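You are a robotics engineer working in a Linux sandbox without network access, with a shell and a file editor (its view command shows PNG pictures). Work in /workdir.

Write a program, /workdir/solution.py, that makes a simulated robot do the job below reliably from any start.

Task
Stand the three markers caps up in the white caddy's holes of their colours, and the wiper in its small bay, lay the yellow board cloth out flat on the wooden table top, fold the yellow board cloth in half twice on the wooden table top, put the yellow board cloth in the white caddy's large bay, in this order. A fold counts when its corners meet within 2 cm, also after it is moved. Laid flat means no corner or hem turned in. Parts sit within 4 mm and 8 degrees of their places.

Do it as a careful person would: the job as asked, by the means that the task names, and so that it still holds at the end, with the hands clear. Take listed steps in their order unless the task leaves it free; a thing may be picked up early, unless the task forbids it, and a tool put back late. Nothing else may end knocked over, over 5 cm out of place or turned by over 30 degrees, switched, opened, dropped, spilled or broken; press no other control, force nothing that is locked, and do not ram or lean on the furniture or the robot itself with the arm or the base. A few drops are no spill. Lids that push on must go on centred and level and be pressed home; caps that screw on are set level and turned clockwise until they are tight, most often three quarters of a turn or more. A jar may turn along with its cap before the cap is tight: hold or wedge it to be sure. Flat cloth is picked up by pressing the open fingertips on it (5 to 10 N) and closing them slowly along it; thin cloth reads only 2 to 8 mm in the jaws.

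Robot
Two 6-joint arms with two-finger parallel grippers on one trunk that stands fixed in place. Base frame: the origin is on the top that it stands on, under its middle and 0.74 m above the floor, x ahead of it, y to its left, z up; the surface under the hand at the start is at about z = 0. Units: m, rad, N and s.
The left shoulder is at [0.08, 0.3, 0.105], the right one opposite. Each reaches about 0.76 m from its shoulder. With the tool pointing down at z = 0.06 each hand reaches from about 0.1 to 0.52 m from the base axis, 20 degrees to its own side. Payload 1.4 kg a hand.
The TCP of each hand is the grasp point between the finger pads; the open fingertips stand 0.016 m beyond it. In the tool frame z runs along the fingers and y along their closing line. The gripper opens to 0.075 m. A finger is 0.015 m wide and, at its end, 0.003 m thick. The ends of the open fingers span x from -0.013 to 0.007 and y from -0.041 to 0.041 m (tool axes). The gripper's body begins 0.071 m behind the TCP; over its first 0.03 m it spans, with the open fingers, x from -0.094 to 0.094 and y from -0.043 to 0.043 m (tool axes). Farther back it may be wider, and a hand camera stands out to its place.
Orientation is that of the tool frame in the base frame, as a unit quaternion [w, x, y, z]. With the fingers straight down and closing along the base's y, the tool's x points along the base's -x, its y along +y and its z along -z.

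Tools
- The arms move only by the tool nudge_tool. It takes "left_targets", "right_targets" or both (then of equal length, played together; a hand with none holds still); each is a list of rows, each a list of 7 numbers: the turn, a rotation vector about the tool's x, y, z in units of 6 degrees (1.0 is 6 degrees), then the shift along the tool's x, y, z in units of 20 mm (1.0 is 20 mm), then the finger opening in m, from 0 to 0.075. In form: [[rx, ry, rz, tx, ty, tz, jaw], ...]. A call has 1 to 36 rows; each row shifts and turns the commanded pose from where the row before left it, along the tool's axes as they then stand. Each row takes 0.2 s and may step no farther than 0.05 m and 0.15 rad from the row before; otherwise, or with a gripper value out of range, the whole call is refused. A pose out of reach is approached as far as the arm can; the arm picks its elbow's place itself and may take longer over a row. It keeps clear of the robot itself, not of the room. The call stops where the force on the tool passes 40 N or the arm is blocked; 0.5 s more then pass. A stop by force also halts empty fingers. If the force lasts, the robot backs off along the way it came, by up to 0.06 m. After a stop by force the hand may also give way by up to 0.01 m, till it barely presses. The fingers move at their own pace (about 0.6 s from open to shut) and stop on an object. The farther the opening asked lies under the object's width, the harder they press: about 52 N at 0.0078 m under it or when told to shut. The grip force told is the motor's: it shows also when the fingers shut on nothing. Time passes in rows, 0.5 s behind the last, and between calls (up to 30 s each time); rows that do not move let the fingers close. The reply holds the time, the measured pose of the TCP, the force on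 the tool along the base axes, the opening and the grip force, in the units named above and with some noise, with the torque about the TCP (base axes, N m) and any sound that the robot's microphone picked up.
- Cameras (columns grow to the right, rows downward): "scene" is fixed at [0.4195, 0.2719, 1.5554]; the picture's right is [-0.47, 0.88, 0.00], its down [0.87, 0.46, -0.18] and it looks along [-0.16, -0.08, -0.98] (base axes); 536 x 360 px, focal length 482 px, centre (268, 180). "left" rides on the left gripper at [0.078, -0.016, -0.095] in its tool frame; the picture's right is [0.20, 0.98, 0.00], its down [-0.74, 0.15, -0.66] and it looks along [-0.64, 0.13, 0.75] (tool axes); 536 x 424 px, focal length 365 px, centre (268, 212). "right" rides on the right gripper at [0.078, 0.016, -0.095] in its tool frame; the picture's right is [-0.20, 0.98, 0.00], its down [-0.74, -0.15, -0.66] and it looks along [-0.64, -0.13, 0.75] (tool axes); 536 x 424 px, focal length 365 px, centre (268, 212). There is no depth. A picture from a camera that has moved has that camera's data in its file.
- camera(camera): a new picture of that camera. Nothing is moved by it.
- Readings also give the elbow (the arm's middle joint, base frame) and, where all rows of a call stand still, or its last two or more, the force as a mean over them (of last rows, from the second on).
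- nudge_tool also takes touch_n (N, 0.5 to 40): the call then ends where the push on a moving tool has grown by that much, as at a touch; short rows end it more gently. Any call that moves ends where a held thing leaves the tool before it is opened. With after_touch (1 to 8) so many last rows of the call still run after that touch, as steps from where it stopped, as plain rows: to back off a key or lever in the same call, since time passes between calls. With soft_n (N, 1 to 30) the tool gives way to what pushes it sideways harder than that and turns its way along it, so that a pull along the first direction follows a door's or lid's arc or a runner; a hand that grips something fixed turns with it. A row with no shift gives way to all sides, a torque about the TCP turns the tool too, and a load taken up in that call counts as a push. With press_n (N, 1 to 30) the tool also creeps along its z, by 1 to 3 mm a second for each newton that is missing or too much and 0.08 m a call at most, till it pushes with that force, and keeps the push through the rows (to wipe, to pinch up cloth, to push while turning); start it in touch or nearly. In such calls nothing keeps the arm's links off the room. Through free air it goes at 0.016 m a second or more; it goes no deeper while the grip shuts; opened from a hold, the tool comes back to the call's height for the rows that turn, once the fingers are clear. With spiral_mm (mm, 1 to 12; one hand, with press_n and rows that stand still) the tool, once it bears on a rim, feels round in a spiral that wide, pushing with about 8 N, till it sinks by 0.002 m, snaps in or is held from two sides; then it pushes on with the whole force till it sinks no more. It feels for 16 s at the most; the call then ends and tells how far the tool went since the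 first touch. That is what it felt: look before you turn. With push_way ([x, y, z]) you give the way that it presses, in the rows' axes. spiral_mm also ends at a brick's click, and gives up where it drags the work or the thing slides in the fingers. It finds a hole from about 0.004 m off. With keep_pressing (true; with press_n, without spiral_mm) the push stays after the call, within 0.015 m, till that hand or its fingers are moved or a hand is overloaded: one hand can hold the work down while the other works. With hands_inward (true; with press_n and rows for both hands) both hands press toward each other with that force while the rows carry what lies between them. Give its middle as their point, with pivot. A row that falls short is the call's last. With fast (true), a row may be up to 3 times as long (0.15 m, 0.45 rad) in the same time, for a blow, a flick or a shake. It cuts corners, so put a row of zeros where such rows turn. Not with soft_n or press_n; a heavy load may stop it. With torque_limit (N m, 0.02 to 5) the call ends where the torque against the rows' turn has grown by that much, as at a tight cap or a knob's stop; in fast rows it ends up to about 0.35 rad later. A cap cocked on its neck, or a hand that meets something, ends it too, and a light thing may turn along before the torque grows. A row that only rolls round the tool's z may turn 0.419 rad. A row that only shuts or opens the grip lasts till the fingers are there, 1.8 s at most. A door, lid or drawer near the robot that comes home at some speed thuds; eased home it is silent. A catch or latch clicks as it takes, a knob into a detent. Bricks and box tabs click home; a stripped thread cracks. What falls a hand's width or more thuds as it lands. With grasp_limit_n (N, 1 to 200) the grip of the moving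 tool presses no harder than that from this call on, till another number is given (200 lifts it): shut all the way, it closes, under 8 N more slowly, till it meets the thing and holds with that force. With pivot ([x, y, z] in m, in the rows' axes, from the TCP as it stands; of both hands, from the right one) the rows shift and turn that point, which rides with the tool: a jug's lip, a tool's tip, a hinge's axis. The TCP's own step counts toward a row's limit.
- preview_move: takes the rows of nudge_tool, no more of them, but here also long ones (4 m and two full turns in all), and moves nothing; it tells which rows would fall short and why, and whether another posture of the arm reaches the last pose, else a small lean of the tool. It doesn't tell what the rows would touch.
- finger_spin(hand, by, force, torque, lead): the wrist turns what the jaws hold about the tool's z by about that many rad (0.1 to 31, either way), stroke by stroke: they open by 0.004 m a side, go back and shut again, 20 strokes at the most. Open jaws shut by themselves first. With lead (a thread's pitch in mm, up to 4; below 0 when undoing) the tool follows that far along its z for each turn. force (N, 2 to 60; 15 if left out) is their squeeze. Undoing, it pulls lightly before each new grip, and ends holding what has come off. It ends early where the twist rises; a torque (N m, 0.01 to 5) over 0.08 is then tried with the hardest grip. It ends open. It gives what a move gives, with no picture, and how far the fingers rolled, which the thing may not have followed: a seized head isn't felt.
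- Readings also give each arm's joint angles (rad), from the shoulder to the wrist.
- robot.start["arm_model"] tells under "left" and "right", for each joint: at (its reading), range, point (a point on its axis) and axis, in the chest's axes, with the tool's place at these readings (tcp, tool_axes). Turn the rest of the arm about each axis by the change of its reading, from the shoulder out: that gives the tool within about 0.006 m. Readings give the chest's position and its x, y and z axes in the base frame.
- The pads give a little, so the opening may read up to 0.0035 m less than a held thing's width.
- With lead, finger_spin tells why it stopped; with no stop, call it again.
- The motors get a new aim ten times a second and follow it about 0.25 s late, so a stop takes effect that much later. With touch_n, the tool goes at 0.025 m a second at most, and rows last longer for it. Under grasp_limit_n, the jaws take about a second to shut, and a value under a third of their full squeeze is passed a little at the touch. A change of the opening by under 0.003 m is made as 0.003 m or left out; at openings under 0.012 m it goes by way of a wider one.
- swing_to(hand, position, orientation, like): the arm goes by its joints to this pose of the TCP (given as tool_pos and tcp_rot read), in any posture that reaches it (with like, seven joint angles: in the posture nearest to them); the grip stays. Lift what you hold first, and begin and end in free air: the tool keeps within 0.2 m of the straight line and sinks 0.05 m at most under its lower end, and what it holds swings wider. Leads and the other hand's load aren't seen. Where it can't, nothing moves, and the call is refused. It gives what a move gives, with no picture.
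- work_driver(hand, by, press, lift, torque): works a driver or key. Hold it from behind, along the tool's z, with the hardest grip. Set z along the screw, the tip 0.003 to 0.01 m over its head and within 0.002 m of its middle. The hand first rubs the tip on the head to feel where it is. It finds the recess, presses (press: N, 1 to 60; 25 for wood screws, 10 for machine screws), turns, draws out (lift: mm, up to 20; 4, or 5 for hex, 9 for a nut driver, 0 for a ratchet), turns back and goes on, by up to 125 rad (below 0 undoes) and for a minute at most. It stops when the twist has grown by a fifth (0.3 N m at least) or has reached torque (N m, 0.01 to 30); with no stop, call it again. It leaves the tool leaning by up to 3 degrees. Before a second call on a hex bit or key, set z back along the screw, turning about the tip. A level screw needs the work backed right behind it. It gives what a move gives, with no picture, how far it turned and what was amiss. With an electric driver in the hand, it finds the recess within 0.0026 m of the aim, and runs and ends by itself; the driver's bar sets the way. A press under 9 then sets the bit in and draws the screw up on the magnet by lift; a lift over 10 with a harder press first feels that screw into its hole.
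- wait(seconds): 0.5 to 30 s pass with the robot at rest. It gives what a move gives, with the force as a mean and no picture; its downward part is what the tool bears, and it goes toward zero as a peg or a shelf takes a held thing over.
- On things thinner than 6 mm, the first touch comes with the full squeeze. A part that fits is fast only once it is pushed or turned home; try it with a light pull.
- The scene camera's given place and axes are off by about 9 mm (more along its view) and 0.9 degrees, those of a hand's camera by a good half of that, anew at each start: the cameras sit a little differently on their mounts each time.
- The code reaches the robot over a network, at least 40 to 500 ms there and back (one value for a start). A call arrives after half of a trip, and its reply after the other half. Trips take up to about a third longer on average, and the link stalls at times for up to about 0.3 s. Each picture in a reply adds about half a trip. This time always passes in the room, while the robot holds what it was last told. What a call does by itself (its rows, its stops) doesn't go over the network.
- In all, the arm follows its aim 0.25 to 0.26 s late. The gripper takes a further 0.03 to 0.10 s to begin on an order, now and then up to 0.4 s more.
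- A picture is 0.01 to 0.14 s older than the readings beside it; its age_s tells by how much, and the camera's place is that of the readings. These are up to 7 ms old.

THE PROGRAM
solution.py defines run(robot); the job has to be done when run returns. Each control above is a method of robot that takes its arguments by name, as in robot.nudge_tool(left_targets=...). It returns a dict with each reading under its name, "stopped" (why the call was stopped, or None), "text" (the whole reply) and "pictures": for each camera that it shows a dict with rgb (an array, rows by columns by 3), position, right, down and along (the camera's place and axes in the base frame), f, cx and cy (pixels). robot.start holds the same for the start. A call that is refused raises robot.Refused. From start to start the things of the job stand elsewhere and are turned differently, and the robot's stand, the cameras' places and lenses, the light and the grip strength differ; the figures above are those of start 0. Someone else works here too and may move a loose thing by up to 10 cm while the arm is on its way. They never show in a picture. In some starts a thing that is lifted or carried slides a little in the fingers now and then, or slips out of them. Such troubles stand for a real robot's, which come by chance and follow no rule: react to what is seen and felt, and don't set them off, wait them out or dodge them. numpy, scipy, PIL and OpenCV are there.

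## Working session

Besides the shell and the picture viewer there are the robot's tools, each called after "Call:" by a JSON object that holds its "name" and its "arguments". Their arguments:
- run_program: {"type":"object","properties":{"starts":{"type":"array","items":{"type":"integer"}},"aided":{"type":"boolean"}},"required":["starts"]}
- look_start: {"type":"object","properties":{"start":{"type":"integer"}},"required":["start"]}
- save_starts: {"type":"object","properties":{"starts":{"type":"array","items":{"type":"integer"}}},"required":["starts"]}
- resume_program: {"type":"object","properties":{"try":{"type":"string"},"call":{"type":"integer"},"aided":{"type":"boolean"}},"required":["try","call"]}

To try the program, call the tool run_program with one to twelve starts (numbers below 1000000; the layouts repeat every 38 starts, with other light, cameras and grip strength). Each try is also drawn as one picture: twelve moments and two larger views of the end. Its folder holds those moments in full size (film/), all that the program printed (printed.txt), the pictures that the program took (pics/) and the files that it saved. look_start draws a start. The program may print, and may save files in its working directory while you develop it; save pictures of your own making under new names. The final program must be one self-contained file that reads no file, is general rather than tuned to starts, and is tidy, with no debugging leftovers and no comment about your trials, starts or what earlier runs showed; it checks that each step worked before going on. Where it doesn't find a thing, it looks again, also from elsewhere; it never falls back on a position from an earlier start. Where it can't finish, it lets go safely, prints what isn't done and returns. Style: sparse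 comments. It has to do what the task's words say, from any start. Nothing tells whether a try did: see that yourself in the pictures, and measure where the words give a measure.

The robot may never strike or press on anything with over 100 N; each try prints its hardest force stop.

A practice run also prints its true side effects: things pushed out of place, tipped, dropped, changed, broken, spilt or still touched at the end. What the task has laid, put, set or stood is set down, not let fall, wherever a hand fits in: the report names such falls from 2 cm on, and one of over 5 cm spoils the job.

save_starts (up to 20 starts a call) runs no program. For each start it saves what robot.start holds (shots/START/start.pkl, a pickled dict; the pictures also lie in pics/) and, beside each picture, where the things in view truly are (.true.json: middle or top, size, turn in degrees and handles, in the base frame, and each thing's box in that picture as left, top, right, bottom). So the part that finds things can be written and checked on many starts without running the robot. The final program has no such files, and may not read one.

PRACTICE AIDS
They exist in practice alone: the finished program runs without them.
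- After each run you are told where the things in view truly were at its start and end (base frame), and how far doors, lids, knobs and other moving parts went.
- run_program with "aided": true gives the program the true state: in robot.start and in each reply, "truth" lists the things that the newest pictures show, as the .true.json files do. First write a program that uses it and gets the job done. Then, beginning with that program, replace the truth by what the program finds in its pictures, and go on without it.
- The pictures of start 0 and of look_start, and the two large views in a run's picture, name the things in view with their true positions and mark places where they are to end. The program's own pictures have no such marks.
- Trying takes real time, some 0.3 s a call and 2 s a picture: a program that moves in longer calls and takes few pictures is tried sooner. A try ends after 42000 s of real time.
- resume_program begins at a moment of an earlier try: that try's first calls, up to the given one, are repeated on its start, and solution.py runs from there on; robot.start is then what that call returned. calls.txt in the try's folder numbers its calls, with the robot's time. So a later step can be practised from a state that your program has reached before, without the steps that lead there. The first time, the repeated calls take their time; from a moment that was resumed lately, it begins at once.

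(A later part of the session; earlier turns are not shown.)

```bash
cd /workdir; ls; ls dev dev/src; wc -l dev/src/*
```

```text
__pycache__
dev
pics
runs
shots
solution.py
start0
view
dev:
build.sh
cal3.pkl
caldata.pkl
dbg.py
dbgc.py
dry.py
dry2.py
dryrun.sh
ed.py
edge.py
exp_air.py
exp_all.py
exp_c1.py
exp_c10.py
exp_c11.py
exp_c12.py
exp_c2.py
exp_c3.py
exp_c4.py
exp_c5.py
exp_c6.py
exp_c7.py
exp_c8.py
exp_c9.py
exp_c9_carry.py
exp_cal.py
exp_d1.py
exp_d2.py
exp_grasp.py
exp_p.py
exp_parts.py
exp_r.py
exp_s1.py
exp_w.py
geo1.py
geo2.py
geo3.py
kin.py
last.sh
lastn.sh
lg.sh
lib.py
mont.py
multi.py
old
ov.py
poses.pkl
poses2.pkl
queue.txt
sc.py
sheet.py
show.py
src
sum.py
t1.py
t10.py
t11.py
t12.py
t13.py
t14.py
t15.py
t16.py
t17.py
t18.py
t19.py
t2.py
t20.py
t21.py
t22.py
t3.py
t30.py
t31.py
t32.py
t33.py
t34.py
t35.py
t4.py
t5.py
t6.py
t7.py
t8.py
t9.py
tops.py

dev/src:
a_base.py
b_motion.py
c_vision.py
d_things.py
e_calibration.py
f_bench.py
g_parts.py
h_outline.py
i_hands.py
j_cloth.py
k_main.py
  219 dev/src/a_base.py
  170 dev/src/b_motion.py
  230 dev/src/c_vision.py
  232 dev/src/d_things.py
   67 dev/src/e_calibration.py
  105 dev/src/f_bench.py
  255 dev/src/g_parts.py
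  103 dev/src/h_outline.py
  265 dev/src/i_hands.py
  186 dev/src/j_cloth.py
   20 dev/src/k_main.py
 1852 total
```

```bash
cd /workdir; cat dev/src/i_hands.py dev/src/j_cloth.py
```

```text
FINGER_END = np.array([0.003, 0, TIP])
UPRIGHT = STILL = np.zeros(3)
WRIST_TURN = rad(102)
V = dict(press=7, rows=1, inset=0.045, depth=(0.023, 0.023), tilt=(4, 4), taut=0.0)


def tips_of(arm):
    return apply(arm.pose, FINGER_END)


def tilt_of(arm):
    """The turn that takes an upright hand to this one the shortest way."""
    fingers = arm.pose[:3, 2]
    return unit(np.cross(-UP, fingers)) * np.arccos(np.clip(-fingers[2], -1, 1))


def yaw_of(arm):
    return bearing(-rot(-tilt_of(arm)) @ arm.pose[:3, 0])


def toward(way, angle):
    """The tilt that swings the fingertips this way."""
    return np.cross(way, UP) * angle


def with_tips_at(point, axes):
    return frame(point - axes @ FINGER_END, axes)


def holds_cloth(arm):
    return arm.jaw == 0 and arm.width > 0.0006


def lowest_ray(view, line):
    """The eye and the way from it to the lowest point of the cloth that hangs about this upright line, or None."""
    camera = view.camera
    pixels = max((blob.pixels for blob in view.blobs("yellow", 0.0, -1, np.inf)), key=len, default=[])
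    if len(pixels) < 80:
        return None
    rays = np.c_[(pixels - camera.centre) / camera.f, np.ones(len(pixels))] @ camera.pose[:3, :3].T
    return camera.position, unit(rays[np.argmin(rays[:, 2] / (rays @ at_height(line - camera.position, 0)))])


def crossing(rays):
    """The point nearest to these lines, and how far they miss it."""
    planes = [np.eye(3) - np.outer(way, way) for _, way in rays]
    start = rays[-1][0]
    point = start + np.linalg.lstsq(sum(planes), sum(plane @ (eye - start) for plane, (eye, _) in zip(planes, rays)), rcond=1e-6)[0]
    return point, max(np.linalg.norm(plane @ (point - eye)) for plane, (eye, _) in zip(planes, rays))


class Grasp:
    """Where to take the cloth: across a point of its outline, closing along the way inward. One fingertip comes down
    on the table, a gap before the outline, the other one so deep on the cloth. A tip may be taken askew."""

    def __init__(self, point, inward, depth, gap=0.005, tilt=rad(4), is_tip=False, yaw=None, lean=0.0):
        self.point, self.inward, self.is_tip, self.yaw, self.lean = point, inward, is_tip, yaw, lean
        self.jaw, self.gap, self.tilt = depth + gap, gap, tilt

    def poses(self, arm):
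        wanted = bearing(self.point - arm.base) if self.yaw is None else self.yaw
        turns = (0, 15, -15, 30, -30, 45, -45) if self.is_tip else (0,)
        leans = (0, 5, -5, 10, -10, 15, 20, 25, -15, -20) if self.yaw is None else (0, 4, 8, 12, 16)
        options = sorted(product(turns, leans, (0, 180) if self.yaw is None else (0,)), key=lambda option: np.abs(option) @ [1, 1.2, 0.1])
        for turn, lean, flip in rad(options):
            inward = rot(turn * UP) @ self.inward
            yaw = wanted + wrap(bearing(inward) + np.pi / 2 - wanted, np.pi) + flip
            axes = rot(toward(inward, self.tilt)) @ pointing(UP, yaw, self.lean + lean)[:3, :3]
            yield with_tips_at(self.point - inward * self.gap + axes[:, 1] * np.sign(axes[:, 1] @ inward) * self.jaw / 2, axes)

    def in_sight(self, outline):
        if not self.is_tip:
            return outline.edge(self.point, self.inward)
        corner = outline.tip(-self.inward, self.point)
        return corner and corner.tip


class Hands:
    """Looks at, pinches and carries cloth."""

    def __init__(self, bench):
        self.bench, self.body = bench, bench.body
        self.left, self.right = bench.left, bench.right

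    def postures(self, arm, rows):
        """Joint readings for rows of fingertip position, yaw and tilt, leaning outward by as little more as it takes."""
        route, lean = [arm.joints], 0.0
        for row in rows:
            out, axes = unit(at_height(row, 0) - arm.base), rot(row[4:]) @ pointing(UP, row[3])[:3, :3]
            for lean in np.arange(max(lean - rad(7.5), 0), rad(116), rad(2.5)):
                joints = arm.solve(with_tips_at(row[:3], rot(toward(out, lean)) @ axes), route[-1], 0.06)
                if joints is not None:
                    break
            else:
                raise Setback(f"the {arm.side} hand cannot reach {np.round(row[:3], 2)}")
            route.append(joints)
        return route

    def carry(self, routes, speed=0.15):
        """Moves the fingertips in straight lines through each arm's list of (point, yaw, tilt)."""
        stops = {arm: np.array([np.hstack(stop) for stop in [(tips_of(arm), yaw_of(arm), tilt_of(arm))] + route])
                 for arm, route in routes.items()}
        counts = np.max([np.linalg.norm(np.diff(rows[:, :3], axis=0), axis=1) for rows in stops.values()], 0) // 0.03 + 1
        joints = {}
        for arm, rows in stops.items():
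            out = np.array([bearing(row[:3] - arm.base) for row in rows])
            rows[:, 3] = out + wrap(rows[:, 3] - out)
            rows[1:, 3] = np.clip(rows[:, 3], out - WRIST_TURN, out + WRIST_TURN)[1:]
            joints[arm] = self.postures(arm, np.concatenate([np.linspace(a, b, int(count) + 1)[1:]
                                                             for a, b, count in zip(rows, rows[1:], counts)]))
        holding, done = [arm for arm in routes if holds_cloth(arm)], 0
        for _ in range(3):
            stopped = self.body.follow({arm: route[min(done + 1, len(route) - 1):] for arm, route in joints.items()}, speed)
            if not all(map(holds_cloth, holding)):
                raise Setback("the cloth slipped out")
            if not stopped:
                return
            done = int(np.argmin(sum(np.linalg.norm(np.subtract(route, arm.joints), axis=1) for arm, route in joints.items())))
        raise Setback(stopped)

    def shift(self, arms, step):
        self.carry({arm: [(tips_of(arm) + step, yaw_of(arm), tilt_of(arm))] for arm in arms})

    def let_go(self, arms, jaw=0.04, back=STILL):
        """Opens the jaws and lifts the hands. Moving back meanwhile gives a hem room to spring flat."""
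        for arm in arms:
            arm.jaw = jaw
        if back.any():
            self.body.play({arm: [shifted(arm.read_pose, back * share) for share in (0.4, 0.8, 1, 1)] for arm in arms}, [0, 0.45, 0.8, 1])
        else:
            self.body.grip({arm: jaw for arm in arms})
        self.shift(arms, 0.05 * UP + back)

    def scoop(self, grasps, follow=0.001, z=0.002):
        """Takes the cloth; a hand that has closed on nothing tries again."""
        for _ in range(3):
            self.pinch({arm: grasp for arm, grasp in grasps.items() if not holds_cloth(arm)}, follow, z)
            if all(map(holds_cloth, grasps)):
                return
        raise Setback("the fingers closed on nothing")

    def pinch(self, grasps, follow, z):
        """Presses the open fingertips down across the outline, closes them slowly and lifts them a little."""
        body, poses, hovers = self.body, {}, {}
        for arm, grasp in grasps.items():
            for pose in grasp.poses(arm):
                hovers[arm] = arm.solve(shifted(pose, 0.028 * UP), margin=0.04)
                if hovers[arm] is not None and arm.solve(pose, hovers[arm]) is not None:
                    poses[arm], arm.jaw = pose, grasp.jaw
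                    break
            else:
                raise Setback(f"the {arm.side} hand cannot reach the cloth")
        body.travel(hovers)
        for arm, grasp in grasps.items():
            point = grasp.in_sight(Outline([self.look(arm)], z))
            if point is None:
                raise Setback("the cloth has moved")
            poses[arm], grasp.point = shifted(poses[arm], point - grasp.point), point
        body.glide({arm: [shifted(pose, 0.01 * UP), shifted(pose, -0.003 * UP)] for arm, pose in poses.items()}, 0.07)
        press = dict(press_n=V["press"], push_way=unit(sum(-pose[2, :3] for pose in poses.values())).tolist())
        body.grip({arm: arm.jaw for arm in poses}, 2, **press)
        rows = 4 if follow > 0.002 else V["rows"]
        shares, paths = np.arange(1, rows + 1) / rows, {}
        for arm, pose in poses.items():
            roll = np.arcsin(arm.pose[2, 1]) - np.arcsin(pose[2, 1])
            level = arm.read_pose @ frame(FINGER_END, rot([roll, 0, 0])) @ frame(-FINGER_END, np.eye(3))
            paths[arm] = [shifted(level, grasps[arm].inward * share * follow) if rows > 1 else arm.read_pose for share in shares]
        stopped = body.play(paths, np.r_[1 - 0.8 * shares[:-1], 0], **press)
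        for _ in range(3):
            stopped = stopped and body.grip({arm: 0.0 for arm in poses}, 2, **press)
        # Pressing leaves the aim far under the table top; a call of its own brings it back.
        body.play({arm: [shifted(arm.read_pose, height * UP) for height in (0.012, 0.024, 0.034)] for arm in poses})

    def catch(self, arm, top):
        """Takes the lowest corner of the cloth that hangs from this point."""
        tip, out, rays = top - 0.35 * UP, bearing(top - arm.base), []
        arm.jaw = JAW_OPEN
        for side in (-0.3, 0.3, -0.3, 0.3, -0.3, 0.3):
            self.body.travel({arm: arm.within_reach(pointing(tip - 0.12 * heading(out + 2 * side), out + side, rad(60)))})
            ray = lowest_ray(self.look(arm), tip)
            rays = [] if ray is None else rays[-1:] + [ray]
            tip, miss = crossing(rays if len(rays) == 2 else rays + [(tip + 0.08 * UP * (ray is None), UP)])
            tip[2] = np.clip(tip[2], 0.13, top[2] - 0.18)
            if len(rays) == 2 and miss < 0.005:
                axes = pointing(UP, bearing(tip - arm.base), rad(80))[:3, :3]
                grasp = frame(tip - axes @ [0.008, 0, 0.002], axes)
                self.body.travel({arm: shifted(grasp, -0.07 * axes[:, 2])})
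                self.body.go(arm, grasp, speed=0.08)
                self.body.play({arm: [arm.read_pose] * 4}, [0.75, 0.5, 0.25, 0])
                if holds_cloth(arm):
                    return
                arm.jaw, rays = JAW_OPEN, []
                self.body.go(arm, shifted(grasp, -0.07 * axes[:, 2]))
        raise Setback("the hanging corner was not caught")

    def look(self, arm=None):
        view = self.bench.look(arm)
        for other in (self.left, self.right):
            if other is not arm:
                view.hide(other.skeleton(other.joints), 0.055)
        return view

    def viewpoint(self, arm, point):
        """Joint readings that have the point in the upper half of the picture, clear of the fingers."""
        out, near = bearing(point - arm.base), 0.215 - distance(point[:2], arm.base[:2])
        yaw = out - np.sign(arm.base[1]) * rad(75) * (near > 0)
        for lean in rad(np.arange(0, 60, 3)):
            pose = pointing(0.125 * UP, yaw, lean)
            eye = pose @ arm.mount
            ray = eye[:3, :3] @ [0, -0.28, 1]
            pose = shifted(pose, at_height(point - eye[:3, 3] + ray * eye[2, 3] / ray[2], 0) + max(near, 0) * heading(out))
            joints = arm.solve(pose, margin=0.04)
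            if joints is not None:
                return joints
        raise Setback(f"the {arm.side} hand cannot look at {np.round(point, 2)}")

    def look_at(self, points):
        """A view of each arm's point."""
        postures = {arm: self.viewpoint(arm, point) for arm, point in points.items()}
        if len(points) > 1 and self.body.gap(postures[self.left], postures[self.right]) < ARM_GAP:
            return [view for arm in points for view in self.look_at({arm: points[arm]})]
        for arm in points:
            arm.jaw = JAW_OPEN
        self.body.travel(postures)
        return [self.look(arm) for arm in points]

    def look_around(self, points):
        """Views of all the points, each by the arm on its side."""
        queues = {self.left: [p for p in points if p[1] > 0.08], self.right: [p for p in points if p[1] <= 0.08]}
        views = []
        while any(queues.values()):
            views += self.look_at({arm: queue.pop(0) for arm, queue in queues.items() if queue})
        return views

    def measure(self, points, z=0.002):
        """The cloth's whole outline. The looks begin at these points."""
        views, visited = self.look_around(points), list(points)
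        if not views or not Outline(views).found:
            self.look()
            self.bench.views = self.bench.views[:1]
            visited.append(self.bench.search("cloth", cloth_middle, ["yellow"]))
            views += self.look_around(visited[-1:])
        for _ in range(5):
            outline = Outline(views, z)
            blind = outline.points[outline.ranges > 0.4]
            novelty = np.linalg.norm(blind[:, None] - visited, axis=2).min(1)
            if len(blind) < 12 or novelty.max() < 0.05:
                break
            visited.append(blind[np.argsort(novelty)[len(blind) * 3 // 4]])
            views += self.look_around(visited[-1:])
        return Outline(views, z)

    def find_tip(self, arm, way, near):
        """The corner of the cloth that reaches farthest this way."""
        views = []
        for _ in range(5):
            views += self.look_at({arm: near})
            outline = Outline(views)
            corner = outline.tip(way)
            if corner is not None and distance(corner.tip, near) < 0.05:
                return corner
            near = outline.points[np.argmax(outline.points @ way)] if outline.found else near - 0.08 * way
        raise Setback("no corner was found")


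AHEAD, LEFT = heading(0), heading(np.pi / 2)
HEM_INSET, HEM_LEAN = 0.045, rad(17)
PASSES = 24


def square_at(middle, depth=CLOTH_SIDE, width=CLOTH_SIDE):
    return [middle + AHEAD * x * depth / 2 + LEFT * y * width / 2 for x, y in ((-1, 1), (-1, -1), (1, -1), (1, 1))]


class Cloth:
    """Spreads, folds and stows the cloth."""

    def __init__(self, bench):
        self.bench, self.body, self.hands = bench, bench.body, Hands(bench)
        self.left, self.right = bench.left, bench.right
        self.spot, self.table_edge, self.setbacks = None, None, 0

    def find_spot(self):
        """Picks the free place, before both arms and at the table's far edge, where the cloth is to lie."""
        views = self.hands.look_at({self.left: np.array([0.42, 0.2, 0]), self.right: np.array([0.3, -0.06, 0])})
        bare, ranges = top_view(views, ["wood", "yellow"], 0.0)
        blocked = cv2.morphologyEx(np.uint8((bare < 0.5) & (ranges < 2)), cv2.MORPH_OPEN, np.ones((5, 5), np.uint8)) > 0
        beyond = np.where(blocked & (TABLE.x > 0.35), TABLE.x, 0.5).min(1)
        self.table_edge = float(np.median(beyond[np.abs(TABLE.y[:, 0] - 0.15) < 0.1]))
        x = self.table_edge - 0.022 - CLOTH_SIDE / 2
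        clutter = TABLE.y[blocked & (np.abs(TABLE.x - x) < CLOTH_SIDE / 2) & (TABLE.y < 0.02)]
        self.spot = np.array([x, max(0.1, clutter.max(initial=-1) + 0.012 + CLOTH_SIDE / 2), 0])

    def lay(self, span, turning, aside=0.0):
        """Lets the cloth hang from both hands and draws it over the table's edge onto its spot."""
        hands, left, right, (x, y, _) = self.hands, self.left, self.right, self.spot + aside * LEFT
        start, line = (tips_of(left) + tips_of(right)) / 2, bearing(tips_of(left) - tips_of(right))
        yaws = {arm: yaw_of(arm) + (np.pi / 2 - line) * (arm in turning) for arm in (left, right)}
        out, near = self.table_edge + 0.055, x - CLOTH_SIDE / 2 + 0.012

        def abreast(*middles):
            return {arm: [(middle + sign * LEFT * span / 2, yaws[arm], toward(-sign * LEFT, HEM_LEAN)) for middle in middles]
                    for arm, sign in ((left, 1), (right, -1))}

        halfway = heading((line + np.pi / 2) / 2) * span / 2
        lifts = {arm: [(at_height(start + sign * halfway, 0.16), yaw_of(arm), toward(-sign * unit(halfway), HEM_LEAN))]
                 for arm, sign in ((left, 1), (right, -1))}
        hands.carry({arm: lifts[arm] + route for arm, route in abreast((0.42, y, 0.34), (out, y, 0.34)).items()}, 0.2)
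        hands.carry(abreast((out, y, 0.17), (near + 0.03, y, 0.025), (near, y, 0.012)), 0.2)
        hands.let_go([left, right], 0.03, -0.012 * AHEAD)

    def unfurl(self, outline, way):
        """Hung from any point, the cloth ends in a corner; hung from both of them, in a corner next to that one."""
        hands, left, right, (x, y, _) = self.hands, self.left, self.right, self.spot
        self.body.park(right)
        index = int(np.argmax(outline.points @ way))
        first = outline.corner(index + 40 * (outline.share > 0.45) - len(outline.points))
        inward = first.inward if first.angle < rad(130) else unit(outline.points.mean(0) - first.tip)
        hands.scoop({left: Grasp(first.tip, inward, 0.034, 0.008, is_tip=outline.share <= 0.45)})
        top = self.spot + [0.01, 0, 0.56]
        hands.carry({left: [(at_height(tips_of(left), 0.25), yaw_of(left), UPRIGHT), (top, bearing(top - left.base), UPRIGHT)]}, 0.22)
        hands.catch(right, tips_of(left))
        reach, out = heading(rad(80)) * distance(tips_of(left), tips_of(right)) / 2, self.table_edge + 0.07
        for middles in ([(x + 0.1, y + 0.07, 0.34), (out, y + 0.06, 0.32)], [(out, y + 0.06, 0.16), (x - 0.11, y + 0.08, 0.03)]):
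            hands.carry({left: [(middle + reach, 0.0, UPRIGHT) for middle in middles],
                         right: [(middle - reach, rad(80), toward(heading(1.2), rad(25))) for middle in middles]}, 0.2)
        hands.let_go([left])
        third = hands.find_tip(left, np.cross(unit(reach), UP), np.array([x + 0.08, y + 0.04, 0]))
        hem = max(third.edges, key=lambda edge: edge @ (tips_of(right) - third.tip))
        hands.scoop({left: Grasp(third.tip + 0.03 * hem, unit(third.inward - hem * (third.inward @ hem)), 0.02)})
        self.lay(min(distance(tips_of(left), tips_of(right)) + 0.01, CLOTH_SIDE - 0.04), [left], 0.01)

    def take_hem(self, quad, side):
        """Takes the near or the far hem with both hands, away from its corners so that they stay flat."""
        grasps = {}
        for arm, sign, depth, tilt in zip((self.left, self.right), (1, -1), V["depth"], V["tilt"]):
            sign *= 1 - side
            grasps[arm] = Grasp(quad.on_side(side, sign * V["inset"]), quad.inward[side], depth, tilt=rad(tilt), yaw=bearing(sign * quad.along[side]), lean=HEM_LEAN)
        self.hands.scoop(grasps)
        return grasps

    def spread(self, outline, quad, turn):
        """Lays the cloth anew from its better hem or, if it is bunched, from scratch."""
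        flaws = {side: abs(quad.lengths[side] - CLOTH_SIDE) + quad.dents[side] + 0.005 * (side == 0) for side in (0, 2)}
        side = sorted(flaws, key=flaws.get)[self.setbacks // 2 % 2]
        if quad.share > 0.6 and flaws[side] < 0.07 and self.setbacks < 4:
            self.take_hem(quad, side)
            span = max(distance(tips_of(self.left), tips_of(self.right)), min(quad.lengths[side], CLOTH_SIDE) - 2 * V["inset"])
            self.lay(span + V["taut"], [self.left, self.right])
        else:
            self.unfurl(outline, heading(rad([0, -50, 40][turn % 3])))

    def fold_over(self, holds, way, depth):
        """holds: for each hand its lean, the corner beside it, the one that this is to meet, and the ways along their hems."""
        hands, insets, targets = self.hands, {}, {}
        starts = {arm: (at_height(tips_of(arm), 0), yaw_of(arm)) for arm in holds}
        for arm, (_, corner, target, hem, _) in holds.items():
            insets[arm], targets[arm] = (starts[arm][0] - corner) @ hem, target

        def stops(arm, places):
            (start, yaw), (lean, *_, hem) = starts[arm], holds[arm]
            end = targets[arm] + hem * insets[arm] - way * (depth - 0.008)
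            return [(start + (end - start) * share + z * UP, yaw, toward(hem, lean)) for share, z in places]

        hands.carry({arm: stops(arm, [(0.05, 0.04), (0.25, 0.077), (0.5, 0.1), (0.7, 0.08)]) for arm in holds}, 0.13)
        for arm in holds:
            corner = Outline([hands.look(arm)]).tip(unit(way - holds[arm][-1]), targets[arm])
            if corner is not None and abs(corner.angle - np.pi / 2) < 0.5:
                targets[arm] = corner.tip
        hands.carry({arm: stops(arm, [(0.95, 0.033), (1.0, 0.011)]) for arm in holds}, 0.13)
        hands.let_go(list(holds))
        return list(targets.values())

    def fold_once(self, quad):
        """Lays the near half on the far half."""
        self.take_hem(quad, 0)
        corners, along = quad.corners, quad.along
        return self.fold_over({self.left: (HEM_LEAN, corners[0], corners[3], along[0], -along[2]),
                               self.right: (HEM_LEAN, corners[1], corners[2], -along[0], along[2])}, quad.ahead, np.mean(V["depth"]))

    def fold_again(self, strip):
        """Lays the left half on the right half."""
        self.body.park(self.right)
        way, depth = unit(strip.inward[3] - strip.inward[1]), 0.033 + 0.004 * self.setbacks
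        self.hands.scoop({self.left: Grasp(strip.on_side(3, 0.068), strip.inward[3], depth)}, z=0.004)
        if self.left.width < 0.0024:
            raise Setback("only one layer was caught")
        return self.fold_over({self.left: (0.0, strip.corners[3], strip.corners[2], strip.along[3], -strip.along[1])}, way, depth)

    def stow(self, packet):
        """Draws the folded cloth by its spine over the rim and into the bay."""
        hands, arm, caddy = self.hands, self.left, self.bench.caddy
        hands.scoop({arm: Grasp(packet.on_side(3, packet.lengths[3] / 2), packet.inward[3], 0.025, 0.011, rad(8))}, 0.01, 0.008)
        bay, way = apply(caddy, LARGE_BAY * [1, 1, 0]), unit(caddy[:3, 1] * np.sign(caddy[1, 1]))
        yaw = yaw_of(arm) + wrap(bearing(way) - bearing(-packet.inward[3]))
        first = (tips_of(arm) + 0.03 * UP - 0.02 * packet.inward[3], yaw_of(arm), UPRIGHT)
        hands.carry({arm: [first] + [(bay + way * s + z * UP, yaw, UPRIGHT) for s, z in ((-0.25, 0.04), (-0.13, 0.06), (-0.03, 0.06))]})
        hands.carry({arm: [(bay + way * s + z * UP, yaw, UPRIGHT) for s, z in ((0.04, 0.04), (0.063, 0.018))]}, 0.08)
        hands.let_go([arm], 0.03)
        return bay

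    def is_stowed(self, outline):
        inside = apply(inverse(self.bench.caddy), outline.points) - LARGE_BAY
        return outline.share > 0.18 and np.abs(inside[:, :2]).max() < BAY_HALF + 0.008

    def set_down(self):
        """Lowers whatever is still held onto the table and takes the hands off it."""
        high = [arm for arm in (self.left, self.right) if holds_cloth(arm) and tips_of(arm)[2] > 0.07]
        with suppress(Setback):
            if high:
                step = self.spot - at_height(np.mean([tips_of(arm) for arm in high], 0), 0)
                self.hands.carry({arm: [(tips_of(arm) + step, yaw_of(arm), UPRIGHT),
                                        (at_height(tips_of(arm) + step - 0.08 * AHEAD, 0.04), yaw_of(arm), UPRIGHT)] for arm in high})
        self.hands.let_go([self.left, self.right])

    def put_away(self, looks=(), folds=0):
        """Measures the cloth, takes the step that its shape calls for, and so on till it lies folded in the bay."""
        half, met, unfurled = CLOTH_SIDE / 2, [], 0
        if self.spot is None:
            self.find_spot()
        for _ in range(PASSES):
            try:
                outline = self.hands.measure(looks, (0.002, 0.004, 0.008)[folds])
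                quad = outline.quad(AHEAD)
                looks = square_at(self.spot - 0.03 * AHEAD, 0.23, 0.26)
                if folds == 2 and self.is_stowed(outline):
                    return
                if folds == 2 and quad.measures(half, half, 0.03, 0.025) and self.setbacks < 4:
                    looks = [self.stow(quad)]
                elif folds and quad.measures(half, CLOTH_SIDE, 0.025, 0.025) and self.setbacks < 4:
                    met, folds = self.fold_again(quad), 2
                    looks = [met[0] - 0.07 * AHEAD + 0.04 * LEFT]
                elif self.is_flat(quad) and self.is_handy(quad):
                    met, folds = self.fold_once(quad), 1
                    looks = [corner - 0.08 * AHEAD for corner in met]
                else:
                    folds, unfurled = 0, unfurled + 1
                    self.spread(outline, quad, unfurled - 1)
                self.setbacks = 0
            except Setback:
                self.setbacks += 1
                self.set_down()
        raise Failed("the cloth could not be folded and put away")

    def is_flat(self, quad):
        return quad.measures(CLOTH_SIDE, CLOTH_SIDE, 0.02, 0.016) and quad.share > 0.92

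    def is_handy(self, quad):
        return np.abs(quad.corners - square_at(self.spot)).max() < 0.055 and quad.corners[:, 0].max() < self.table_edge + 0.005
```

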